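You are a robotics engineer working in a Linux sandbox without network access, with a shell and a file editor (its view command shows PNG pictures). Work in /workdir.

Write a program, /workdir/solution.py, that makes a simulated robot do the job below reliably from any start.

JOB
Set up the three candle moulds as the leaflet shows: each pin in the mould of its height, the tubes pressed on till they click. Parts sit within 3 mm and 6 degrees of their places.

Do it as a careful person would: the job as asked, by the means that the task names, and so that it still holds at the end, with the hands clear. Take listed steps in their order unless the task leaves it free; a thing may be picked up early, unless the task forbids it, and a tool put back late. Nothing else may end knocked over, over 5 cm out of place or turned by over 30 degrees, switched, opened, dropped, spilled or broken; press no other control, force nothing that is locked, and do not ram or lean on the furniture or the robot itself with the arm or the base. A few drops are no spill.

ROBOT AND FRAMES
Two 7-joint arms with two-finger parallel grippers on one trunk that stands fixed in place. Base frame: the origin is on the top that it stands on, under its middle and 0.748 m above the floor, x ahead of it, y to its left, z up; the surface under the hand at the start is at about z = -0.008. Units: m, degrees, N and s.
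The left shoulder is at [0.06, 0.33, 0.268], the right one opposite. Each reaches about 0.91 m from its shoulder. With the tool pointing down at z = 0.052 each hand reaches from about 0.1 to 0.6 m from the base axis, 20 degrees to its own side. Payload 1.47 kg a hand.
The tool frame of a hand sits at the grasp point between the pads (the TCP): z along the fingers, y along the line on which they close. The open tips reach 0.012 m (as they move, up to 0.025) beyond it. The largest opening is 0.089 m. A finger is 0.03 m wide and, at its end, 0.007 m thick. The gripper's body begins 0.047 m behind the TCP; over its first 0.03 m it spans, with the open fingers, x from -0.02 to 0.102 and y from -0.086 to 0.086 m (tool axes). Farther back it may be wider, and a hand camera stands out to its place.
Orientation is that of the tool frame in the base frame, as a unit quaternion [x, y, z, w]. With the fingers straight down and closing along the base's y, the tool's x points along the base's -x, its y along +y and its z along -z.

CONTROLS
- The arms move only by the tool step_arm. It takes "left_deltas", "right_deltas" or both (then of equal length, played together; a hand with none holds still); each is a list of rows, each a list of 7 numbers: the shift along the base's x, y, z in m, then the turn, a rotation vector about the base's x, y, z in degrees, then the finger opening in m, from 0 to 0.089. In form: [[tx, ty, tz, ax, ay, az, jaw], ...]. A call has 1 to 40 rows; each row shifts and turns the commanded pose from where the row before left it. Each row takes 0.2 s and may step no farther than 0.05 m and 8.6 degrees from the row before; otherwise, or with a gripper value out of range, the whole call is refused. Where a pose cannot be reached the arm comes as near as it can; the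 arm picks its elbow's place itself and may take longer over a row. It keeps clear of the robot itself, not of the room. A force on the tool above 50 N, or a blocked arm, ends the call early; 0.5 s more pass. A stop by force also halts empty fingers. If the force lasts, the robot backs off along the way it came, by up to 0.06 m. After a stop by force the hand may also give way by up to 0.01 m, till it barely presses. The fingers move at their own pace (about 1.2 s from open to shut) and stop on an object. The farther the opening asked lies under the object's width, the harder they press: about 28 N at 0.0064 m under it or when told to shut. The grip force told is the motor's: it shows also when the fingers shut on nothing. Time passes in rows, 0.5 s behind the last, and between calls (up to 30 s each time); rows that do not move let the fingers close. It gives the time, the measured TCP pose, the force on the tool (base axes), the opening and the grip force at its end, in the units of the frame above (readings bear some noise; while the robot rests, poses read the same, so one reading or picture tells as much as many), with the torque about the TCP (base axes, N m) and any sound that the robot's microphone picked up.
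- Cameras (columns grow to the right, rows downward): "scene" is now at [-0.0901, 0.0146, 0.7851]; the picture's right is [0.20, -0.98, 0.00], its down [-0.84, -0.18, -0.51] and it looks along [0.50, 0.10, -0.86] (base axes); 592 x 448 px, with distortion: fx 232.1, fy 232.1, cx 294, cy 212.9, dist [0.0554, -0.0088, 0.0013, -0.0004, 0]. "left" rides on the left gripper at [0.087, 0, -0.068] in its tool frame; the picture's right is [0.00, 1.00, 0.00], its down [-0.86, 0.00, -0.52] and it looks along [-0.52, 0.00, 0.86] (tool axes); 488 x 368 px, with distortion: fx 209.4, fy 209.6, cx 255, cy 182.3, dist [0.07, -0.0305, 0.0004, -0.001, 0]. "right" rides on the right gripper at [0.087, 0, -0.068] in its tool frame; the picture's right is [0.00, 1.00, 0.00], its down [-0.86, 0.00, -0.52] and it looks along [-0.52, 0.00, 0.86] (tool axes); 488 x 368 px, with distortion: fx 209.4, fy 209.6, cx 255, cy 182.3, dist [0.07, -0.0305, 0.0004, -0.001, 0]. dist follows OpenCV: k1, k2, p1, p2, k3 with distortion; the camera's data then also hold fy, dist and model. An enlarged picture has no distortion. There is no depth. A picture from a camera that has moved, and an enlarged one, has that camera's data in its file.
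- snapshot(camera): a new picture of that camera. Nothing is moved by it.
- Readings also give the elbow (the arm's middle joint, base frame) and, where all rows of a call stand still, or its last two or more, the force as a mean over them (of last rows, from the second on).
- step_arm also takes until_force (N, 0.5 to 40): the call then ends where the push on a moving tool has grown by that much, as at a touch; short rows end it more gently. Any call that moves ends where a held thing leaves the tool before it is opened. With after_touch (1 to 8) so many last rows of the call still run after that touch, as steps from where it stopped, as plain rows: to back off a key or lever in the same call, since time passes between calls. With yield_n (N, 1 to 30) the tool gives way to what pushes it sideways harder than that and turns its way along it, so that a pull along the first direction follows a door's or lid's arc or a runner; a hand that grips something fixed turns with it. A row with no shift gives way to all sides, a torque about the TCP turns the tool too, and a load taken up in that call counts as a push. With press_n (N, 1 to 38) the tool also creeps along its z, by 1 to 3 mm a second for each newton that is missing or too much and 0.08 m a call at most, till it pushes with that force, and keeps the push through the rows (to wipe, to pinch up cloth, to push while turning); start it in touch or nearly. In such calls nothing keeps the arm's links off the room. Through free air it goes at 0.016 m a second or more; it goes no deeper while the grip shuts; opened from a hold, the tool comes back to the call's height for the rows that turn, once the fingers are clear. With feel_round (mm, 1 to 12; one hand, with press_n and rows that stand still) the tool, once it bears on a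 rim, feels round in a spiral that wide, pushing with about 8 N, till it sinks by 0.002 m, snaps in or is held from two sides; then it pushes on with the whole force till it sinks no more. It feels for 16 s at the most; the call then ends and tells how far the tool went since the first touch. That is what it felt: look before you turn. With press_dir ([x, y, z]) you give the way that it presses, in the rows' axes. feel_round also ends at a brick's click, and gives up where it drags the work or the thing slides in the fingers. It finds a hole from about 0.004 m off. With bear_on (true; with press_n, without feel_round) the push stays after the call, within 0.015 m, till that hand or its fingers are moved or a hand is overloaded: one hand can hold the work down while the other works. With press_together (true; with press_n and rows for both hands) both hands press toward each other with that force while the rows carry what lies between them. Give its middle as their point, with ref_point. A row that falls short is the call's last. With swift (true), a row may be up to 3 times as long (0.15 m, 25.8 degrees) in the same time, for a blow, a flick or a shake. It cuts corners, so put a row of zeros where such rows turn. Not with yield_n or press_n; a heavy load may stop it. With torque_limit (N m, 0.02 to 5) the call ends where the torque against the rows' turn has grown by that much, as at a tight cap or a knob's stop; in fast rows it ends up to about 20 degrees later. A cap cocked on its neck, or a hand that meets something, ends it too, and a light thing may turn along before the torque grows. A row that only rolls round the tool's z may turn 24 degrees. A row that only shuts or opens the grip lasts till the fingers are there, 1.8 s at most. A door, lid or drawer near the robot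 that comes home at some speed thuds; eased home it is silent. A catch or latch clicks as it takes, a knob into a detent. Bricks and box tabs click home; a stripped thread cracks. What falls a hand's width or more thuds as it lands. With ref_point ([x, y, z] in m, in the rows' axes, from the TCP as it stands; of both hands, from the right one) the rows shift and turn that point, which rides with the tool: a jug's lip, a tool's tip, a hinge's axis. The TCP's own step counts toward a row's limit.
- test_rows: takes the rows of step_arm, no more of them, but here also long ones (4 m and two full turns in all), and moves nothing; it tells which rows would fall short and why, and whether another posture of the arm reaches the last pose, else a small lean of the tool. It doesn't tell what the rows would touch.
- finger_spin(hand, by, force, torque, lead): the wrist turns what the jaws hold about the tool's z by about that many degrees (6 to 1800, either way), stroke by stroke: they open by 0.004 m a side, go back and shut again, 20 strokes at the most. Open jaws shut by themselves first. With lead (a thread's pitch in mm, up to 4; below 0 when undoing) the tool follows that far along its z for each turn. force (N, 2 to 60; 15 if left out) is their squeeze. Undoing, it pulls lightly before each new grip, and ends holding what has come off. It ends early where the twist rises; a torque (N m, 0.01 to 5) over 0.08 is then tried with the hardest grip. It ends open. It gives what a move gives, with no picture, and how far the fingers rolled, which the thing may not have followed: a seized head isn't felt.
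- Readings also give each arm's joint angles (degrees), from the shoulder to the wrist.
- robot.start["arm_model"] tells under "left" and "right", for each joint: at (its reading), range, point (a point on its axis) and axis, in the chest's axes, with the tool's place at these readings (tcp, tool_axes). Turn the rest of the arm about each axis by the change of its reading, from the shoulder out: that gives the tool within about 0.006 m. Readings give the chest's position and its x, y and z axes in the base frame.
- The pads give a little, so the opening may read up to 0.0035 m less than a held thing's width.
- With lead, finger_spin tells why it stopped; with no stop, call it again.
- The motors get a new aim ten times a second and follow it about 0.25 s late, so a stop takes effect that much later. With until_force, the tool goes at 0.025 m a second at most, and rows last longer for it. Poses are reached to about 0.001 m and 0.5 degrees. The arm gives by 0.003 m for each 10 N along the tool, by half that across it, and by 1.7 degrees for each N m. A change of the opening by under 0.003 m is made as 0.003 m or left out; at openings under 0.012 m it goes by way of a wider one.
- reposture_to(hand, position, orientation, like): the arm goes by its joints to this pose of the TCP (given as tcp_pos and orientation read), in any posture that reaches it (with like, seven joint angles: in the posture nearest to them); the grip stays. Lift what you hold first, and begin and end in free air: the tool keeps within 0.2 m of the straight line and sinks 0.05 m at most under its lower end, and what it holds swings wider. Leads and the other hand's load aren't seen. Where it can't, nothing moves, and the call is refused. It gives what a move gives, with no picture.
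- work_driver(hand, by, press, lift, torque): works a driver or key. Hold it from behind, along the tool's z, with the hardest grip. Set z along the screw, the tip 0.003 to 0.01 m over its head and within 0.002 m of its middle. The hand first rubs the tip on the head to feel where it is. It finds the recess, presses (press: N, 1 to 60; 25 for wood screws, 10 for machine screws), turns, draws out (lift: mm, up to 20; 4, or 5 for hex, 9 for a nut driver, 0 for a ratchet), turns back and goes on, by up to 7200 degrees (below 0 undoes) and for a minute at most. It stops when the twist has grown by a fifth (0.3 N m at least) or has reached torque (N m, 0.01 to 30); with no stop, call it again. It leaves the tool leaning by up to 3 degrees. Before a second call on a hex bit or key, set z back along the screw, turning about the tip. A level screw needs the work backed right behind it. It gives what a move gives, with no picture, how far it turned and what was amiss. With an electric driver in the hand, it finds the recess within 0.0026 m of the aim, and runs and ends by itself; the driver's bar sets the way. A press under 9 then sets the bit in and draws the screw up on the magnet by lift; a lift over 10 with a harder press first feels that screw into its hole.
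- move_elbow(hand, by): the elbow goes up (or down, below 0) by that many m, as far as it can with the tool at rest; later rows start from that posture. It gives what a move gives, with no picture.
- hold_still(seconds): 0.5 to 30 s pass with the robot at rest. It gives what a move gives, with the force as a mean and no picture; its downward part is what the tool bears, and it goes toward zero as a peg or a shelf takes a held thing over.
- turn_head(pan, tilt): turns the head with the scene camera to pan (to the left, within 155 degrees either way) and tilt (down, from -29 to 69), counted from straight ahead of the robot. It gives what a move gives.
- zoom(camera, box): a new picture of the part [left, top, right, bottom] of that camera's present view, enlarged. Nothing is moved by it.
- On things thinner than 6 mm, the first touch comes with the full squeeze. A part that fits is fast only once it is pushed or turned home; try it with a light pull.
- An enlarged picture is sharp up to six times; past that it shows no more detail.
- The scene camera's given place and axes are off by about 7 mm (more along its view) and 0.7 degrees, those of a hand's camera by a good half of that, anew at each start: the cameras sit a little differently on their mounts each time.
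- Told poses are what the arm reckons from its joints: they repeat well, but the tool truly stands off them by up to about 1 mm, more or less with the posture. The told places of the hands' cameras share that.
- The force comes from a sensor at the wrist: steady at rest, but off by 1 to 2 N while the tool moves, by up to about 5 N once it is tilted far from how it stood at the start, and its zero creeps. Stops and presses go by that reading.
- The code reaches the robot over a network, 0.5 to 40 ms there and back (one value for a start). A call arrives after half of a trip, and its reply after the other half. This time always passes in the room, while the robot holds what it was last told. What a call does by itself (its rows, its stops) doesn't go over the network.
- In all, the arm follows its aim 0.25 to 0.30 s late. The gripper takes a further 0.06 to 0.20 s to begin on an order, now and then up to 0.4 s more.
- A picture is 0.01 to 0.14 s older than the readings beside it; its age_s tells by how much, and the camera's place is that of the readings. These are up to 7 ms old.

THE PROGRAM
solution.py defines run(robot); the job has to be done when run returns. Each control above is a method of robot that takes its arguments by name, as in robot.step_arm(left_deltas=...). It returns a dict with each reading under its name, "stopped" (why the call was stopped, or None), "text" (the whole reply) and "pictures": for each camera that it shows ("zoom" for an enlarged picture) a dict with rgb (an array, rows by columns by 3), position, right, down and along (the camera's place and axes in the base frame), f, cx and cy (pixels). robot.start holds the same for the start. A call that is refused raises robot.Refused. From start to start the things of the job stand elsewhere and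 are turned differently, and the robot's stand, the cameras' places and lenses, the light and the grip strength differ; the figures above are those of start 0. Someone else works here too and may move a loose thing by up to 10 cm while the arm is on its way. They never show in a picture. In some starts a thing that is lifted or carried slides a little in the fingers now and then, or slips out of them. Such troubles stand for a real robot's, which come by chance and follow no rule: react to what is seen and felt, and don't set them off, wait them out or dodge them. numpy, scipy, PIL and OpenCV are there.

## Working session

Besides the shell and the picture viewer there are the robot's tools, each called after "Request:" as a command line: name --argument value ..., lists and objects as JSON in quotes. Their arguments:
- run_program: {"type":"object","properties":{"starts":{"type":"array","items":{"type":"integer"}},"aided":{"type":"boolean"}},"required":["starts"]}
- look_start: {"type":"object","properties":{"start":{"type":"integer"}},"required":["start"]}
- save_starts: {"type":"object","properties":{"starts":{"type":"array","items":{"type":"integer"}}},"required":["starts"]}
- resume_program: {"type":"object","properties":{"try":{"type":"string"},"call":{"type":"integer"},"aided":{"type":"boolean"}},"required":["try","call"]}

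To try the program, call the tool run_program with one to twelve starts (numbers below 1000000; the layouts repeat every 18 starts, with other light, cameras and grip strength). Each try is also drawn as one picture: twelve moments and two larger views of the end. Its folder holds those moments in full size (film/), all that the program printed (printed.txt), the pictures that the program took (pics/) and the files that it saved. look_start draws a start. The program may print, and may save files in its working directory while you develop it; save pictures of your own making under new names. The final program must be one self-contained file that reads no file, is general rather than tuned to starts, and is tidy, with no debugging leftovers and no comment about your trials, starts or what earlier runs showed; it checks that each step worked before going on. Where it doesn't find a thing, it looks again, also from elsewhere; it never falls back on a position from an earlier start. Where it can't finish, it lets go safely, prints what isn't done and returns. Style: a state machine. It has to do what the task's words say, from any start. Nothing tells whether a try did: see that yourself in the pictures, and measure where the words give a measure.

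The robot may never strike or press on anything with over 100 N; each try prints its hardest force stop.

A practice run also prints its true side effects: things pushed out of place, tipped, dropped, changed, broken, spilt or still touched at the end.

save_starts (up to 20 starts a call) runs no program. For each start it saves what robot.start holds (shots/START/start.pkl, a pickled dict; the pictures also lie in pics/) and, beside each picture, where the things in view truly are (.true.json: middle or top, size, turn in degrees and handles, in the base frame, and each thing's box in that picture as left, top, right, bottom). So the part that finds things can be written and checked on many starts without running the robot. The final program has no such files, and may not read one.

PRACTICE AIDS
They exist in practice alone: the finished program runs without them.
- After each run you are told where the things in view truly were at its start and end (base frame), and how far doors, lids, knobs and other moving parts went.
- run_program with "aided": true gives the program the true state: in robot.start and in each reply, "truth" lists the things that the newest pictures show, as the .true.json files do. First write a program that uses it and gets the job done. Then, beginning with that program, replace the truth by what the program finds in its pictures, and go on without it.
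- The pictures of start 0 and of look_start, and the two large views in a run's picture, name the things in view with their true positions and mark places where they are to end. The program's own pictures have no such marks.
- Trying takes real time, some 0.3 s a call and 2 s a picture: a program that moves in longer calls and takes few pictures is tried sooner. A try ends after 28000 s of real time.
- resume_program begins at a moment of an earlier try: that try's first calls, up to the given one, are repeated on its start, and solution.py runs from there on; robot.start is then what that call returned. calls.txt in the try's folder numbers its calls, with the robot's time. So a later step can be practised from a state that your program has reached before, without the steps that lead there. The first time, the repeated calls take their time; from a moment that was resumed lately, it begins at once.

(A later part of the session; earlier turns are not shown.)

```bash
cd /workdir && cat src/c_vision.py
```

```text
# ------------------------------------------------------------------ gripper

FULL_OPENING = 0.089

# Low and high corners, in tool axes, of boxes round the gripper's body, its camera and the wrist.
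BODY_BOXES = np.array([[[-40, -65, -160], [40, 65, -60]], [[20, -50, -130], [115, 50, -47]],
                       [[-50, -50, -300], [50, 50, -150]]]) * MM


class Pose(NamedTuple):
    """The place and the axes of a tool."""

    tcp: np.ndarray
    axes: np.ndarray

    def shifted(self, shift):
        return Pose(self.tcp + shift, self.axes)

    def backed(self, distance):
        return self.shifted(-distance * self.axes[:, 2])

    def at_height(self, height):
        return self.shifted(UP * (height - self.tcp[2]))

    def no_lower(self, height):
        return self.at_height(max(height, self.tcp[2]))

    def rolled(self, degrees):
        return Pose(self.tcp, self.axes @ turn(UP, degrees))

    def to_world(self, thing):
        return thing.moved(self.tcp, self.axes, np.zeros(3))

    def to_tool(self, thing):
        return thing.moved(-self.tcp, self.axes.T, self.tcp)


def finger_reach(jaw):
    """How far the fingertips stand out beyond the TCP; their linkage swings on an arc."""
    return np.sqrt(0.055 ** 2 - (jaw / 2 - 0.009) ** 2) - 0.030


def finger_boxes(jaw):
    """Low and high corners, in tool axes, of boxes round the fingers."""
    boxes = np.array([[[-15, 0, -45], [15, 7, 0]], [[-15, 0, -45], [15, 14, -9]],
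                      [[-16, 0, -64], [16, 30, -42]], [[-18, 8, -100], [18, 56, -56]]]) * MM
    boxes += [0, jaw / 2, finger_reach(jaw)]
    return np.vstack([boxes, np.sort(boxes * [1, -1, 1], axis=1)])


def corners(box):
    return grid(*box.T)


# ------------------------------------------------------------------- seeing

DIRECTIONS = 12
TILE = 0.08
FIXED = 1e-4


def ramp(value, low, high):
    return np.clip((value - low) / (high - low), 0, 1)


def find_edges(rgb):
    """Sub-pixel places and normal angles of a picture's sharp edges."""
    image = rgb.astype(np.float32)
    level = cv2.GaussianBlur(image, (0, 0), 4) + 40
    image = cv2.GaussianBlur(image, (0, 0), 1.1)
    du, dv = (cv2.Sobel(image, -1, *order, scale=1 / 8) / level for order in ((1, 0), (0, 1)))
    straight, diagonal = (du * du - dv * dv).mean(2), (2 * du * dv).mean(2)
    normal, strength = np.arctan2(diagonal, straight) / 2, np.sqrt(np.hypot(straight, diagonal))
    rows, columns = np.indices(strength.shape, dtype=np.float32)
    cos, sin = np.cos(normal), np.sin(normal)
    far_back, back, ahead, far_ahead = (cv2.remap(strength, columns + t * cos, rows + t * sin, cv2.INTER_LINEAR)
                                        for t in (-3, -1, 1, 3))
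    grain = max(2.5 * np.percentile(strength, 35), 0.005)
    crest = (strength > back) & (strength >= ahead) & (strength - np.minimum(far_back, far_ahead) > grain)
    _, chain, stats, _ = cv2.connectedComponentsWithStats(crest.astype(np.uint8))
    crest &= stats[chain, cv2.CC_STAT_AREA] >= 6
    offset = 0.5 * (back - ahead)[crest] / (back + ahead - 2 * strength - 1e-9)[crest]
    return np.c_[columns[crest] + offset * cos[crest], rows[crest] + offset * sin[crest]], normal[crest]


def find_colours(rgb):
    """For each colour of the kit, how well each pixel goes with it (0 to 1)."""
    r, g, b = np.log(cv2.blur(rgb.astype(np.float32), (3, 3)) + 8).transpose(2, 0, 1)
    warm, blue = r - g, b - g
    red = ramp(warm + 0.3 * blue, 0.2, 0.4)
    yellow = ramp(-blue, 0.35, 0.55) * (1 - red)
    teal = ramp(-warm, 0.13, 0.28)
    grey = (1 - red) * (1 - teal) * ramp(blue, -0.65, -0.4)
    brown = ramp(warm - 0.5 * blue, 0.15, 0.3) * (1 - red) * ramp(blue, -0.8, -0.6)
    return np.array([red, yellow, teal, grey, brown, np.ones_like(red)])


def edge_keys(pixels, normals):
    """Coordinates in which edges are near each other if both their places and their ways are."""
    return np.c_[pixels, 8 * np.cos(2 * normals), 8 * np.sin(2 * normals)]


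class View:
    """An enlarged picture of a hand's camera, with its edges and colours."""

    def __init__(self, picture, mount_error, pose, jaw):
        self.rgb = np.asarray(picture["rgb"])
        self.focal, self.centre = picture["f"], np.array([picture["cx"], picture["cy"]])
        self.told_eye = np.array(picture["position"])
        self.told_axes = Rotation.from_matrix(np.c_[picture["right"], picture["down"], picture["along"]]).as_matrix()
        self.correct(mount_error)
        self.free = np.zeros(self.rgb.shape[:2], np.uint8)
        self.free[3:-3, 3:-3] = 1
        for box in finger_boxes(jaw) + [[-0.7 * MM], [0.7 * MM]]:
            pixels = self.project(pose.tcp + corners(box) @ pose.axes.T)[0]
            cv2.fillConvexPoly(self.free, cv2.convexHull(pixels.round().astype(np.int32)), 0)
        self.edges, self.normals = find_edges(self.rgb)
        self.tree = cKDTree(edge_keys(self.edges, self.normals))
        self.colours = find_colours(self.rgb)

    def correct(self, mount_error):
        """Allows for the camera's shift and turn on its mount, given in its own axes."""
        self.eye = self.told_eye + self.told_axes @ mount_error[:3]
        self.axes = self.told_axes @ cv2.Rodrigues(mount_error[3:])[0]

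    def distances(self):
        """For each direction, the pixels from every point to the next edge that runs that way."""
        maps = []
        rows, columns = self.cells(self.edges)
        for index in range(DIRECTIONS):
            near = np.abs(wrap(np.degrees(self.normals) - 180 * index / DIRECTIONS, 180)) < 18
            blank = np.ones_like(self.free)
            blank[rows[near], columns[near]] = 0
            maps.append(cv2.distanceTransform(blank, cv2.DIST_L2, 3))
        return np.array(maps)

    def project(self, points):
        """The pixels of points, and the size of a pixel at their distance."""
        local = (points - self.eye) @ self.axes
        pixel = np.maximum(local[..., 2], 0.01) / self.focal
        return local[..., :2] / pixel[..., None] + self.centre, pixel

    def cells(self, pixels):
        height, width = self.free.shape
        whole = (pixels + 0.5).astype(int)
        return np.clip(whole[..., 1], 0, height - 1), np.clip(whole[..., 0], 0, width - 1)

    def shows(self, points):
        return self.free[self.cells(self.project(points)[0])] > 0

    def unhidden(self, points, others):
        clear = np.ones(len(points), bool)
        for other in others:
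            clear &= ~other.hides(points, self.eye)
        return clear

    def trace(self, points, tangents):
        """Pixels, normal angles and pixel sizes of points on edges."""
        pixels, size = self.project(points)
        way = self.project(points + 0.1 * MM * tangents)[0] - pixels
        return pixels, np.arctan2(way[:, 0], -way[:, 1]), size

    def match(self, points, tangents, tolerance):
        """Pairs points on edges with the picture's edges.

        Gives how well each one is met (0 to 1), how far its edge lies off across
        its way (m), and the direction in space that this is measured along.
        """
        pixels, normals, size = self.trace(points, tangents)
        distance, index = self.tree.query(edge_keys(pixels, normals))
        across = np.c_[np.cos(normals), np.sin(normals)]
        offset = ((np.vstack([self.edges, self.centre])[index] - pixels) * across).sum(1) * size
        slope = np.c_[across, -((pixels - self.centre) * across).sum(1) / self.focal] @ self.axes.T
        return np.exp(-(np.maximum(distance - 0.7, 0) / np.maximum(tolerance / size, 1.3)) ** 2), offset, slope

    def visible_outline(self, thing, others):
        points, tangents = thing.outline(self.eye)
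        seen = self.shows(points) & self.unhidden(points, others)
        return points[seen], tangents[seen]

    def scan(self, thing, shifts, tolerance, others):
        """Sums and counts of edge and colour agreement for the thing at each of the shifts."""
        origin, size = self.project(thing.middle)
        offsets = (self.project(thing.middle + shifts)[0] - origin)[:, None]
        points, tangents = thing.outline(self.eye)
        chosen = np.flatnonzero(self.unhidden(points, others))[::1 + len(points) // 90]
        pixels, normals, _ = self.trace(points[chosen], tangents[chosen])
        ways = np.round(normals / np.pi * DIRECTIONS).astype(int) % DIRECTIONS
        edge_cells = self.cells(pixels + offsets)
        spots = thing.to_world(thing.shape.paint)
        clear = self.unhidden(spots, others)
        paint_cells = self.cells(self.project(spots[clear])[0] + offsets)
        edges = np.maximum(1 - (self.distances[(ways, *edge_cells)] / max(tolerance / size, 2)) ** 2, 0)
        paint = self.colours[(thing.shape.colours[clear], *paint_cells)]
        edge_free, paint_free = self.free[edge_cells], self.free[paint_cells]
        return np.array([(edges * edge_free).sum(1), edge_free.sum(1), (paint * paint_free).sum(1), paint_free.sum(1)])


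def rating(edges, edge_count, paint, paint_count):
    """How well a thing is seen (0 to 1), from sums and counts of edge and colour agreement."""
    return edges / (edge_count + 8) * ramp((paint + 1) / (paint_count + 1), 0.15, 0.7)


def rate(thing, views, others=()):
    totals = np.zeros(4)
    for view in views:
        met = view.match(*view.visible_outline(thing, others), 0.7 * MM)[0]
        paint = thing.to_world(thing.shape.paint)
        seen = view.shows(paint) & view.unhidden(paint, others)
        painted = view.colours[(thing.shape.colours, *view.cells(view.project(paint)[0]))][seen]
        totals += met.sum(), len(met), painted.sum(), len(painted)
    return float(rating(*totals))


def freedom(shift, tilt, scale=FIXED, axes=np.eye(3)):
    """How firmly a fit holds to its first guess: spreads in mm and degrees along the axes, and of the scale."""
    firmness = np.eye(7) / scale ** 2
    firmness[:3, :3] = axes / np.square(np.multiply(shift, MM)) @ axes.T
    firmness[3:6, 3:6] = axes / np.square(np.radians(tilt)) @ axes.T
    return firmness


def fit(thing, views, firmness, reach, others=(), pivot=None, mount_error=None):
    """The thing, moved till its outline lies on the edges that are within reach.

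    With a mount error, that is fitted as well, in place.
    """
    prior = np.diag(np.repeat([0, 1 / 0.005 ** 2, 1 / 0.01 ** 2], [7, 3, 3]))
    prior[:7, :7] = firmness
    count = 7 if mount_error is None else 13
    pivot = thing.middle if pivot is None else pivot
    change = np.zeros(13)
    for tolerance in np.geomspace(reach, 0.5 * MM, 7 if mount_error is None else 24):
        normal, pull = prior.copy(), -prior @ change
        for view in views:
            points, tangents = view.visible_outline(thing, others)
            met, offset, slope = view.match(points, tangents, tolerance)
            weight = met / ((0.5 * MM) ** 2 + view.project(points)[1] ** 2 + tolerance ** 2)
            lever = points - pivot
            effect = np.c_[slope, np.cross(lever, slope), (lever * slope).sum(1),
                           -slope @ view.axes, np.cross(slope, points - view.eye) @ view.axes]
            normal += effect.T @ (effect * weight[:, None])
            pull += effect.T @ (offset * weight)
        step = np.linalg.solve(normal[:count, :count], pull[:count])
        change[:count] += step
        thing = thing.moved(step[:3] + step[6] * (thing.foot - pivot), cv2.Rodrigues(step[3:6])[0], pivot)
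        thing.scale *= 1 + step[6]
        pivot = pivot + step[:3]
        if mount_error is not None:
            mount_error += step[7:]
            for view in views:
                view.correct(mount_error)
    thing.score = rate(thing, views, others)
    return thing


def end_contrast(pin, views, others, top=True):
    """How plainly the pin's sides show just short of one end and not beyond it (-1 to 1)."""
    shares = []
    for start in (-13, 2):
        beyond = (start + np.arange(11)) * MM
        axis_points = pin.top + np.outer(beyond, pin.axis) if top else pin.foot - np.outer(beyond, pin.axis)
        met, weight = 0.0, 2.0
        for view in views:
            sideways = np.cross(unit(view.eye - axis_points[5]), pin.axis)
            points = np.vstack([axis_points + side * pin.radius * unit(sideways) for side in (1, -1)])
            points = points[view.shows(points) & view.unhidden(points, others)]
            met += sideways @ sideways * view.match(points, pin.axis, 0.7 * MM)[0].sum()
            weight += sideways @ sideways * len(points)
        shares.append(met / weight)
    return shares[0] - shares[1]


def centred(pin, views, others):
    """A lying pin, slid along itself to where both its ends show best, and scored by the worse one."""
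    slid = [pin.moved(pin.axis * by) for by in steps(-18 * MM, 18 * MM, 2 * MM)]
    contrasts = np.array([[end_contrast(other, views, others, top) for top in (False, True)] for other in slid])
    best = contrasts.sum(1).argmax()
    slid[best].score = min(*contrasts[best], pin.score)
    return slid[best]


def promise(guess, shifts, views, tolerance, others):
    """How well the guess roughly goes with the views at each of the shifts."""
    return rating(*sum(view.scan(guess, shifts, tolerance, others) for view in views))


def search(guesses, shifts, views, spacing, firmness, others=(), tries=4):
    """Fits of the most promising of the guesses at the shifts, best first."""
    leads, hiding = [], others if np.abs(shifts).max() < TILE / 2 else ()
    for guess in guesses:
        scores = promise(guess, shifts, views, 1.1 * spacing, hiding)
        if guess.kind == "pin":  # Other straight edges run on beyond a pin's ends.
            for way in (-1, 1):
                scores -= 0.4 * promise(guess.moved(way * guess.height * guess.axis), shifts, views, 1.1 * spacing, ())
        leads.append((scores.max(), guess.moved(shifts[scores.argmax()])))
    tried = []
    for _, lead in sorted(leads, key=lambda pair: -pair[0]):
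        ends = lead.hull[::7]
        if all(np.abs(ends - other.hull[::7]).max() > 1.5 * spacing for other in tried):
            tried.append(lead)
        if len(tried) == tries * (4 if lead.kind == "pin" else 1):
            break
    fits = [fit(lead, views, firmness, spacing, others) for lead in tried]
    fits = [centred(thing, views, others) if thing.kind == "pin" else thing for thing in fits]
    return sorted(fits, key=lambda thing: -thing.score)


def level_shifts(reach, spacing):
    return grid(steps(-reach, reach, spacing), steps(-reach, reach, spacing), [0])


# --------------------------------------------------------------- searching

RESTING = freedom((20, 20, 4), (6, 6, 30))
UPRIGHT = freedom((20, 20, 2), (FIXED, FIXED, 30))

# The ways in which each kind may lie on a level top, as (heading, lean).
REST_POSES = {
    "plug": [(0, 0), (0, 180)] + [(yaw, 114) for yaw in range(0, 360, 24)],
    "pin": [(yaw, 90) for yaw in range(0, 180, 6)],
    "tube": [(0, 0)] + [(yaw, 90) for yaw in range(0, 180, 10)],
    "cap": [(yaw, lean) for yaw in range(0, 180, 20) for lean in (0, 90, 180)],
    "stand": [(0, 0)],
    "ring": [(0, 0)],
}


def laid_down(kind, size, scale, spot, axes):
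    """A part with its middle over the spot and its lowest point level with it."""
    thing = Thing(kind, size, np.zeros(3), axes, scale)
    return thing.moved(spot - flat(thing.middle) - UP * thing.hull[:, 2].min())


def sweep(kind, size, scale, spots, views, others=(), tries=8):
    """Fits of a part that lies in the tile round any of the spots, best first."""
    poses = [laid_down(kind, size, scale, 0, attitude(*pose)) for pose in REST_POSES[kind]]
    guesses = [pose.moved(spot) for spot in spots for pose in poses]
    firmness = RESTING if kind in KINDS else UPRIGHT
    return search(guesses, level_shifts(TILE / 2, 4 * MM), views, 4 * MM, firmness, others, tries)


def tiles(centre, reach):
    return centre + level_shifts(reach - TILE / 2, TILE)


def find_plate(views, centre, scale=None):
    """The plate that best joins two rings of different colours, or None."""
    rings = [ring for size in range(3) for ring in sweep("ring", size, scale or 1.0, tiles(centre, 0.32), views, tries=4)]
    firmness = freedom((20, 20, 1), (FIXED, FIXED, 5), FIXED if scale else 0.05)
    plates = []
    for first, second in itertools.combinations(rings, 2):
        pitch = flat(second.foot - first.foot) / max(second.size - first.size, FIXED)
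        measured = np.linalg.norm(pitch) / (RING_PITCH * MM)
        if 0.82 < measured < 1.18:
            middle = flat(first.foot + pitch * (1 - first.size)) + UP * centre[2]
            plates.append(fit(Thing("plate", 0, middle, attitude(heading(pitch)), scale or measured), views, firmness, 5 * MM))
    return max((plate for plate in plates if plate.score > 0.3), key=lambda plate: plate.score, default=None)


def standing_pin(size, foot, scale, views, others):
    """A pin of one length, fitted to one that stands loosely on this foot and scored by how its top end shows."""
    upright, pivot = Thing("pin", size, foot, np.eye(3), scale), foot + UP * 7 * MM
    guesses = [upright.moved(0, turn(lean, length(lean)), pivot) for lean in level_shifts(7.5, 1.5) if length(lean) < 8]
    guesses.sort(key=lambda guess: -promise(guess, np.zeros((1, 3)), views, 1.6 * MM, others))
    firmness = freedom((0.5, 0.5, FIXED), (4, 4, FIXED))
    pin = max((fit(guess, views, firmness, 1.5 * MM, others, pivot) for guess in guesses[:3]), key=lambda pin: pin.score)
    pin.score = end_contrast(pin, views, others)
    return pin
```

```bash
cd /workdir && cat src/e_bench.py
```

```text
# -------------------------------------------------------------------- bench

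SEEN = 0.25
REGION = 0.2
LEAFLET_HEIGHT = 0.28
TRAY_RIM = 13 * MM


def gaps(boxes, pose, points):
    """The least distance from the points to each of a tool's boxes; below zero inside."""
    local = (points - pose.tcp) @ pose.axes
    beyond = np.maximum(boxes[:, None, 0] - local, local - boxes[:, None, 1])
    return (np.linalg.norm(np.maximum(beyond, 0), axis=2) + np.minimum(beyond.max(2), 0)).min(1)


def apart(first, second):
    """The level distance between the middles of two things."""
    return length(flat(first.middle - second.middle))


def righted(part):
    """The part, made plumb if it nearly is."""
    part = part.facing(UP)
    plumb = UP * np.sign(part.axis[2])
    if angle(part.axis, plumb) < 6:
        return part.moved(0, swing(part.axis, plumb), part.foot if part.kind == "pin" else None)
    return part


class Bench:
    """What is known of the things on the table."""

    def __init__(self, arms):
        self.plate, self.stands, self.parts, self.mounted = None, [], {}, set()
        self.phantoms = []
        self.table = 0.0
        self.back = 0.35
        posts = [(flat(arm.shoulder), 0.07) for arm in arms] + [([0.03, 0, 0], 0.045)]
        self.posts = np.vstack([circle(radius, z, 24) + foot for foot, radius in posts for z in steps(0, 0.2, 0.02)])

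    def things(self, *but):
        return [thing for thing in [*self.parts.values(), *self.stands] if thing not in but]

    def loose(self):
        return [part for key, part in self.parts.items() if key not in self.mounted]

    def obstacles(self, *but):
        return np.vstack([self.posts] + [thing.hull for thing in self.things(*but)])

    def place(self, kind, size):
        """A part where the leaflet shows it."""
        height = {"ring": 0, "plug": 0, "pin": 7, "tube": 7, "cap": TUBE_LENGTH[size] - 1}[kind] * MM
        plate = self.plate
        return Thing(kind, size, plate.to_world(plate.shape.seats[size] + UP * height), plate.axes, plate.scale)

    def base(self, kind, size):
        """What a part goes on."""
        return self.place("ring", size) if kind == "plug" else self.parts["tube" if kind == "cap" else "plug", size]

    def sits(self, part, slack=1.0):
        """Whether a part is as the leaflet shows it. A pin leans in its plug till the cap is on."""
        place, part = self.place(*part.key), part.facing(UP)
        spin = wrap(heading(part.axes[:, 0]) - heading(place.axes[:, 0]), 180) if part.kind == "cap" else 0
        return (length(flat(part.foot - place.foot)) < 6 * MM and abs(part.middle[2] - place.middle[2]) < 2.5 * MM * slack
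                and angle(part.axis, UP) < (9 if part.kind == "pin" else 4 * slack) and abs(spin) < 4)

    def holders(self):
        """The things that a pin may stand in."""
        return [thing for thing in self.things() if thing.kind in ("stand", "plug") and thing.axis[2] > 0.9]

    def holder(self, part):
        if part.kind == "pin" and not part.lies:
            return next((holder for holder in self.holders() if apart(holder, part) < 0.01), None)
        return None

    def free_holders(self):
        taken = [self.holder(part) for part in self.parts.values()]
        return [holder for holder in self.holders() if holder not in taken]

    def update(self, old, new):
        """Notes where a thing has been seen; a pin that stands in it goes with it."""
        for key, part in self.parts.items():
            if part is old:
                self.parts[key] = new
            elif part.kind == "pin" and old.kind in ("stand", "plug") and apart(part, old) < 0.01:
                self.parts[key] = part.moved(flat(new.middle - part.foot))
        self.stands = [new if stand is old else stand for stand in self.stands]

    def move_plate(self, plate):
        """Notes where the plate has been seen; what is mounted on it goes with it."""
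        for key in self.mounted:
            self.parts[key] = self.parts[key].moved(plate.foot - self.plate.foot, plate.axes @ self.plate.axes.T,
                                                    self.plate.foot)
        self.plate = plate
        self.table = plate.foot[2] - PLATE_THICKNESS * MM * plate.scale

    def sight(self, thing, views, reach=12 * MM, hiding=()):
        """The thing as the views show it near its last place, or None. It takes two views to tell its height."""
        spins = range(-20, 21, 10) if thing.lies else range(-60, 61, 20) if thing.kind == "cap" else [0]
        guesses = [thing.moved(0, turn(UP, spin)) for spin in spins]
        spacing = min(reach, 3 * MM)
        shift = 9 if reach > spacing else reach / MM
        tilt = FIXED if thing.kind not in KINDS else 3 if thing.lies or len(views) > 1 else 0.5
        firmness = freedom((shift, shift, 3 if len(views) > 1 else 0.3), (tilt, tilt, 20))
        best = search(guesses, level_shifts(reach, spacing), views, spacing, firmness, [*self.things(thing), *hiding], 2)[0]
        return best if best.score > SEEN else None

    def follow(self, part, views, reach):
        """Looks for a loose part near its last place, and tells whether it is there."""
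        anchor = self.holder(part) or part
        seen = self.sight(anchor, views, reach)
        if seen:
            self.update(anchor, seen)
        return seen is not None

    def pins_in(self, holder, views, least=SEEN):
        """The lengths of pin that are seen to stand in a holder, the likeliest first."""
        floor = holder.to_world(UP * (7 * MM if holder.kind == "plug" else 0))
        others = [thing for thing in self.things() if self.holder(thing) is not holder]
        pins = [standing_pin(size, floor, holder.scale, views, others) for size in range(3)]
        return sorted((pin for pin in pins if pin.score > least), key=lambda pin: -pin.score)

    def identify(self, centre, views, keys):
        """Looks for these parts in the region round the centre."""
        plate, others = self.plate, self.things()
        spots = [*tiles(flat(centre) + UP * (self.table + 2 * MM), REGION),
                 *(spot for spot in plate.to_world(grid(steps(-0.12, 0.12, TILE), [0], [2 * MM]))
                   if length(flat(spot - centre)) < REGION)]
        found = [part for key in keys if key[0] != "pin" for part in sweep(*key, plate.scale, spots, views, others)
                 if part.score > SEEN]
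        if any(kind == "pin" for kind, _ in keys):
            self.stands = [stand for stand in self.stands
                           if stand not in self.free_holders() or length(flat(stand.foot - centre)) > REGION]
            for stand in sweep("stand", 0, plate.scale, spots, views):
                if stand.score > 0.6 * SEEN and all(apart(stand, other) > 0.02 for other in self.stands):
                    self.stands.append(stand)
            found += [pin for holder in self.free_holders() for pin in self.pins_in(holder, views, SEEN / 2)]
        for part in sorted(found, key=lambda part: -part.score):
            lookalikes = [other for other in [*self.parts.values(), *self.phantoms] if other.kind == part.kind]
            if part.kind in ("plug", "cap"):
                lookalikes += [self.place("ring", part.size), *(other for other in others if other.kind in ("plug", "cap"))]
            double = any(apart(part, other) < max(0.6 * (part.radius + other.radius), 0.01) for other in lookalikes)
            if part.key in keys and part.key not in self.parts and not double:
                self.parts[part.key] = part

    def room_behind(self, boxes, pose):
        """How far the boxes keep from the leaflet and from what else lies behind the work."""
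        x, _, z = (pose.tcp + np.vstack([corners(box) for box in boxes]) @ pose.axes.T - UP * self.table).T
        return np.maximum(self.back + 0.7 * z - x, z - LEAFLET_HEIGHT).min()

    def is_clear(self, boxes, poses):
        """Whether the boxes pass well clear of everything in all the poses."""
        obstacles, ends = self.obstacles(), np.vstack([corners(box) for box in boxes])
        return all(pose.tcp[2] + (ends @ pose.axes[2]).min() > self.table + 0.035 and self.room_behind(boxes, pose) > 0
                   and gaps(boxes, pose, obstacles).min() > 0.016 for pose in poses)

    def awkwardness(self, hand, pose, jaw, obstacles):
        """A cost that grows as the hand comes close to things, and a little with the twist of its wrist."""
        boxes = np.vstack([finger_boxes(jaw), BODY_BOXES])
        crowding = np.exp(-np.maximum(gaps(boxes, pose, obstacles), -0.02) / (5 * MM))
        return (crowding[:-len(BODY_BOXES)].sum() + 4 * crowding[-len(BODY_BOXES):].sum()
                + 0.5 * np.exp(-self.room_behind(boxes, pose) / 0.015)
                + (wrap(heading(pose.axes[:, 0]) - hand.arm.azimuth(pose.tcp)) / 600) ** 2)


# ------------------------------------------------------------------- grasps

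class Grasp(NamedTuple):
    pose: Pose
    width: float
    opening: float


def end_grasp(part, axes, spare=16 * MM):
    """The grasp with these tool axes on the end of the part that faces the tool."""
    by_top = axes[:, 2] @ part.axis < 0
    width = 2 * part.scale * part.shape.solids[1, 1] if part.kind == "plug" and by_top else 2 * part.radius
    depth = 20 * MM if part.kind in ("pin", "tube") else 10.5 * MM * part.scale
    tips = part.top - part.axis * depth if by_top else part.foot + part.axis * depth
    return Grasp(Pose(tips, axes).backed(finger_reach(width)), width, width + spare)


def side_grasp(part, inset, table, spare):
    """The grasp from above on a lying part, near its foot, which leaves its top to the other hand."""
    width, point = 2 * part.radius, part.foot + part.axis * inset
    tips = point - UP * np.clip(point[2] - table - TRAY_RIM, 4 * MM, 8 * MM)
    return Grasp(Pose(tips, pointing_down(heading(-part.axis))).backed(finger_reach(width)), width, width + spare)


def grasps(part, table):
    """The ways of taking a part from above."""
    part = righted(part)
    spares = np.array([20] if part.kind == "pin" else [16, 11, 6]) * MM
    if not part.lies:
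        return [end_grasp(part, pointing_down(yaw), spare) for yaw in range(0, 360, 15) for spare in spares]
    ends = part, part.facing(-part.axis)
    insets = steps(max(part.height - 42 * MM, 5 * MM), 5 * MM, 12 * MM)
    return [side_grasp(end, inset, table, spare) for end in ends for inset in insets for spare in spares]


def difference(first, second):
    """How far two poses are apart, in mm and degrees taken together."""
    return length(first.tcp - second.tcp) / MM + length(turn_between(first.axes, second.axes))


def placing(held, place, axes):
    """The pose, turned as little as may be from the axes, that brings a held part to the place."""
    axes = swing(axes @ held.axis, place.axis) @ axes
    if held.kind == "cap":
        axes = turn(UP, wrap(heading(place.axes[:, 0]) - heading(axes @ held.axes[:, 0]), 180)) @ axes
    return Pose(place.foot - axes @ held.foot, axes)


def sight_load(hand, view):
    """Corrects, from a view, how the part sits between the hand's fingers. A pin is too thin for that."""
    load, (tcp, axes) = hand.load, hand.pose
    if load.kind == "pin":
        return
    pads = tcp + axes[:, 2] * 0.014
    firmness = freedom((2, 0.5, 1.5), (15, 3, 1) if hand.held.lies else (1, 3, 15), axes=axes)
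    near = fit(load, [view], firmness, 2.5 * MM, pivot=pads)
    guesses = [load.moved(0, turn(axes[:, 1], tilt), pads) for tilt in range(-24, 25, 8)]
    shifts = grid(steps(-12, 12, 3), [0], steps(-6, 15, 3)) * MM @ axes.T
    slid = search(guesses, shifts, [view], 3 * MM, freedom((9, 0.5, 9), (1, 9, 15), axes=axes), tries=2)[0]
    best = slid if slid.score > 1.2 * near.score else near
    if best.score > SEEN:
        hand.held = hand.pose.to_tool(best)
```

```bash
cd /workdir && sed -n 1,300p src/f_job.py
```

```text
# ---------------------------------------------------------------------- job

SETBACKS_ALLOWED = 6
PRESSED = ("plug", "tube")
PIN_HOPS = np.array([(0, 0), (2.5, 0), (-2.5, 0), (0, 2), (0, -2), (5, 0), (-5, 0), (7.5, 0), (-7.5, 0)]) * MM
KEYS = list(itertools.product(KINDS, range(3)))


class State(enum.Enum):
    SURVEY = enum.auto()
    CHOOSE = enum.auto()
    FIND = enum.auto()
    PICK = enum.auto()
    HAND_OVER = enum.auto()
    MOUNT = enum.auto()
    PRESS = enum.auto()
    VERIFY = enum.auto()
    LET_GO = enum.auto()
    FINAL_CHECK = enum.auto()
    WITHDRAW = enum.auto()
    DONE = enum.auto()


class Job:
    """The state machine. Each state is a method of the same name, which returns the next state."""

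    def __init__(self, robot):
        self.hands = self.left, self.right = Hand(robot, "left"), Hand(robot, "right")
        self.bench = Bench([hand.arm for hand in self.hands])
        self.hand, self.key = self.left, None
        self.surveyed, self.clicked, self.checked = False, set(), set()
        self.last_seen, self.taken_from, self.failed_grasps = {}, {}, []
        self.setbacks = dict.fromkeys([None, *KEYS], 0)

    def run(self):
        state = State.SURVEY
        while state is not State.DONE:
            try:
                state = getattr(self, state.name.lower())()
            except Trouble as trouble:
                print(f"Setback in {state.name}: {trouble}.")
                self.setbacks[self.key] += 1
                if isinstance(trouble, Dropped):
                    self.last_seen[trouble.part.key] = trouble.part.middle
                state = {State.LET_GO: State.CHOOSE, State.WITHDRAW: State.DONE}.get(state, State.LET_GO)
        undone = [f"{SIZES[size]} {kind}" for kind, size in KEYS if (kind, size) not in self.bench.mounted]
        print(f"Not done: {', '.join(undone)}." if undone else "All three moulds are set up.")

    # Moving about

    def other(self, hand):
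        return self.right if hand is self.left else self.left

    def nearer(self, point):
        return min(self.hands, key=lambda hand: abs(length(flat(point - hand.arm.shoulder)) - 0.38))

    def park(self, hand):
        if not hand.parked:
            spot = flat(hand.arm.shoulder) + [0.21, 0.21 * hand.outward, 0.3]
            self.cross(hand, Pose(spot, pointing_down(90 * hand.outward)))
            hand.parked = True

    def travel(self, hand, goal, *later):
        """Takes the hand to the goal, with the other one out of its way."""
        self.park(self.other(hand))
        self.cross(hand, goal, *later)

    def cross(self, hand, goal, *later):
        """Takes the hand to the goal, in a posture that also reaches the later poses."""
        hand.parked = False
        arm, start = hand.arm, hand.pose
        for posture in arm.postures(goal, *later):
            if is_turned_over(posture) != is_turned_over(hand.joints):
                for joints in arm.wrist_turn(posture):
                    self.swing_over(hand, arm.forward(joints)[0], joints)
            elif difference(start, goal.at_height(start.tcp[2])) < 15:
                return hand.move(start.no_lower(goal.tcp[2]), goal.no_lower(start.tcp[2]), goal)
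            return self.swing_over(hand, goal, arm.solve(goal, posture))
        raise OutOfReach(f"the {hand.side} hand does not reach {goal.tcp.round(2)}")

    def swing_over(self, hand, goal, joints):
        """Goes up, across by the joints at the lowest clear height, and down."""
        arm = hand.arm
        for height in np.arange(min(hand.pose.tcp[2], goal.tcp[2]), 0.42, 0.025):
            first, last = hand.pose.no_lower(height), goal.no_lower(height)
            ends = arm.settle(first, hand.joints), arm.settle(last, joints)
            if ends[0] is None or ends[1] is None:
                break
            if not self.bench.is_clear(hand.boxes(), (arm.forward(between)[0] for between in np.linspace(*ends, 28))):
                continue
            if difference(first, hand.pose) > 2:
                hand.move(first)
            if hand.swing_to(last, ends[1]):
                if difference(last, goal) > 1:
                    hand.move(goal)
                return
        raise OutOfReach(f"the {hand.side} hand has no clear way to {goal.tcp.round(2)}")

    def easiest(self, hand, poses, jaw, rise=0.0):
        """The least awkward of the poses that the hand reaches, also from that much higher."""
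        def cost(pose):
            return (self.bench.awkwardness(hand, pose, jaw, obstacles)
                    + length(turn_between(hand.pose.axes, pose.axes)) / 1500)

        obstacles = self.bench.obstacles()
        for pose in sorted(poses, key=cost):
            if hand.arm.postures(pose, pose.shifted(UP * rise)):
                return pose
        raise OutOfReach(f"the {hand.side} hand does not reach {poses[0].tcp.round(2)}")

    # Looking about

    def overviews(self, hand, centre):
        """Views of a region from high up on three sides, each taken when it is asked for."""
        for side in (-100, 0, 100):
            try:
                self.travel(hand, hand.viewpoint(flat(centre), hand.arm.azimuth(centre) - side * hand.outward))
            except OutOfReach:
                continue
            yield hand.look(flat(centre), 2.3 * REGION)

    def close_views(self, hand, thing):
        """Two views of a thing from different sides, with the tool just over it."""
        views, yaw = [], heading(hand.pose.axes[:, 0])
        for turns in (range(0, 360, 30), (100, -100, 125, -125)):
            poses = [Pose(thing.top + UP * 0.05, pointing_down(yaw + by)) for by in turns]
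            self.travel(hand, self.easiest(hand, poses, hand.width))
            views.append(hand.look(thing.middle, 0.07 + 0.7 * thing.height))
            yaw = heading(hand.pose.axes[:, 0])
        return views

    def locate_plate(self, hand):
        bench = self.bench
        known = [bench.plate.foot] if bench.plate else []
        level = bench.table + PLATE_THICKNESS * MM * bench.plate.scale if known else bench.table
        for centre in [*known, *grid([0.3], [0.1, -0.2, 0.4], [level])]:
            for view in self.overviews(hand, centre):
                plate = find_plate([view], centre, bench.plate.scale if known else None)
                if plate:
                    bench.move_plate(plate.moved(UP * (level - plate.foot[2])))
                    return view
        raise Trouble("the plate is not to be seen")

    def calibrate(self, hand):
        """Measures the plate, and how the hand's camera sits on its mount, by views from all round and a touch.

        The left hand goes first; the right hand's heights are then made to agree with it.
        """
        bench = self.bench
        views = [self.locate_plate(hand)]
        plate = rough = bench.plate
        bench.back = plate.foot[0] + 0.13
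        azimuth = hand.arm.azimuth(plate.foot)

        def view_from(yaw, aside, height):
            spot = plate.foot + attitude(azimuth) @ [0, aside, height]
            self.travel(hand, Pose(spot, pointing_down(azimuth + yaw)))
            return hand.look(plate.foot, 0.1 + 0.7 * height)

        hand.set_jaw(0.0)
        views += [view_from(*place) for place in ((-130, 0.05, 0.2), (0, 0, 0.16), (130, -0.05, 0.2))]
        plate = fit(plate, views, freedom((20, 20, 5), (FIXED, FIXED, 5), 0.05), 15 * MM, mount_error=hand.mount_error)
        between_rings = plate.to_world(plate.shape.seats[:2].mean(0)) + UP * finger_reach(0)
        poses = [Pose(between_rings, pointing_down(heading(plate.axes[:, 0]) + by)) for by in (90, -90)]
        touch = self.easiest(hand, poses, 0.0, 0.04)
        self.travel(hand, touch.backed(0.04), touch.backed(-0.01))
        if not hand.feel(touch.backed(-0.025), pace=0.002):
            raise Trouble("the plate is not to be felt")
        plate = plate.moved(UP * (hand.pose.tcp[2] - between_rings[2]))
        hand.move(hand.pose.backed(0.04))
        hand.set_jaw(FULL_OPENING)
        views += [view_from(yaw, 0, 0.07) for yaw in (110, 0, -110)]
        plate = fit(plate, views, freedom((20, 20, FIXED), (FIXED, FIXED, 5), 0.05), 8 * MM, mount_error=hand.mount_error)
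        if min(rate(plate, [view]) for view in views) < 2 * SEEN:
            hand.mount_error[:] = 0
            raise Trouble("the views of the plate disagree")
        if hand is self.right:
            hand.height_error += plate.foot[2] - rough.foot[2]
            plate = plate.moved(UP * (rough.foot - plate.foot))
        bench.move_plate(plate)
        hand.move(hand.pose.backed(0.12))

    def search_region(self, hand, centre, kinds):
        """Checks the loose parts round the centre, and looks there for the missing ones of these kinds."""
        bench = self.bench
        hand.set_jaw(FULL_OPENING)
        views = list(self.overviews(hand, centre))
        if len(views) < 2:
            return
        keys = [key for key in KEYS if key[0] in kinds and key not in bench.parts]
        for part in bench.loose():
            if length(flat(part.middle - centre)) < REGION and not bench.follow(part, views, 0.03):
                self.forget(part.key)
                keys.append(part.key)
        bench.identify(centre, views, keys)

    def forget(self, key):
        self.last_seen[key] = self.bench.parts.pop(key).middle
        self.bench.mounted.discard(key)

    def tray(self, hand):
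        """The middle of the region beside the plate on the hand's side."""
        return np.array([0.33, self.bench.plate.foot[1] + 0.3 * hand.outward, 0])

    # States

    def survey(self):
        for hand in self.hands:
            hand.move(hand.pose.no_lower(0.33).shifted([-0.02, 0, 0]))
        for hand in self.hands:
            self.calibrate(hand)
        for hand, kinds in ((self.right, ("tube", "cap")), (self.left, ("plug", "pin"))):
            self.search_region(hand, self.tray(hand), kinds)
        self.bench.back = max([self.bench.back] + [part.middle[0] + 0.02 for part in self.bench.loose()])
        self.surveyed = True
        return State.CHOOSE

    def choose(self):
        """Takes the leaflet's steps in their order, and within a step the part that lies most free."""
        bench = self.bench
        if not self.surveyed:
            return State.SURVEY if self.setbacks[None] < 3 else State.WITHDRAW
        undone = [key for key in KEYS if key not in bench.mounted]
        given_up = {size for kind, size in undone if self.setbacks[kind, size] >= SETBACKS_ALLOWED}
        undone = [key for key in undone if key[1] not in given_up]
        if not undone:
            return State.FINAL_CHECK
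        step = [key for key in undone if key[0] == undone[0][0]]
        missing = [key for key in step if key not in bench.parts]
        if missing:
            self.key = missing[0]
            return State.FIND
        pressed = step[0][0] in PRESSED
        placed = [key for key in step if bench.sits(bench.parts[key], 2.4 if pressed else 1)]
        if placed:
            self.key, self.hand = placed[0], self.nearer(bench.parts[placed[0]].foot)
            return State.PRESS if pressed else State.VERIFY
        self.key = min(step, key=lambda key: self.best_grasp(bench.parts[key])[0] + self.setbacks[key] + 0.2 * key[1])
        return State.PICK

    def find(self):
        """Looks round the part's last place, then over the whole table."""
        bench = self.bench
        centres = [self.last_seen[self.key]] if self.key in self.last_seen else []
        if centres and length(flat(centres[0] - bench.place(*self.key).foot)) < 0.04:
            self.locate_plate(self.nearer(bench.plate.foot))
            place = bench.place(*self.key)
            seen = self.inspect(self.nearer(place.foot), place)
            if seen:
                bench.parts[self.key] = seen
                return State.CHOOSE
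        plate = bench.plate.foot
        centres += [plate, *map(self.tray, self.hands), *grid([0.12, 0.5], plate[1] + np.array([-0.2, 0.15]), [0])]
        for centre in centres:
            self.search_region(self.nearer(centre), centre, self.key[:1])
            if self.key in bench.parts:
                return State.CHOOSE
        bench.phantoms.clear()
        self.setbacks[self.key] += 1
        raise Trouble(f"the {bench.place(*self.key)} is not to be seen")

    def best_grasp(self, part):
        """The cost, the hand and the grasp of the easiest way to take a part.

        A pin is best taken so that the pads straighten it as they close.
        """
        bench, obstacles = self.bench, self.bench.obstacles()
        seat = bench.place(*part.key).top
        lean = np.degrees(flat(part.axis)) * bool(bench.holder(part))
        options = []
        for hand in self.hands:
            mounting = hand if righted(part).axis[2] > 0.75 else self.other(hand)
            distance = length(flat(part.middle - hand.arm.shoulder))
            extra = distance + 5 * (length(flat(seat - mounting.arm.shoulder)) > 0.69)
            for grasp in grasps(part, bench.table) if distance < 0.72 else []:
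                tried = sum(3 * np.exp(-difference(grasp.pose, pose.rolled(by)) / 25)
                            for pose in self.failed_grasps for by in (0, 180))
                cost = bench.awkwardness(hand, grasp.pose, grasp.opening, obstacles) + extra + tried
                options.append((cost + 0.03 * (lean @ grasp.pose.axes[:, 0]) ** 2, hand, grasp))
        for cost, hand, grasp in sorted(options, key=lambda option: option[0]):
            if hand.arm.postures(grasp.pose, grasp.pose.backed(0.11)):
                return cost, hand, grasp
        return np.inf, None, None

    def plan_grasp(self):
        part = self.bench.parts[self.key]
        _, hand, grasp = self.best_grasp(part)
        if hand is None:
            raise OutOfReach(f"no hand reaches the {part}")
        self.hand = hand
        return grasp

    def look_at_part(self, pose, grasp):
        """Looks from the pose at the part that is to be taken, and at its neighbours."""
        bench, hand, part = self.bench, self.hand, self.bench.parts[self.key]
        self.travel(hand, pose, grasp.pose)
        hand.set_jaw(max(grasp.opening, 0.06))
        view = hand.look(part.middle, 0.06 + 1.2 * length(pose.tcp - grasp.pose.tcp))
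```

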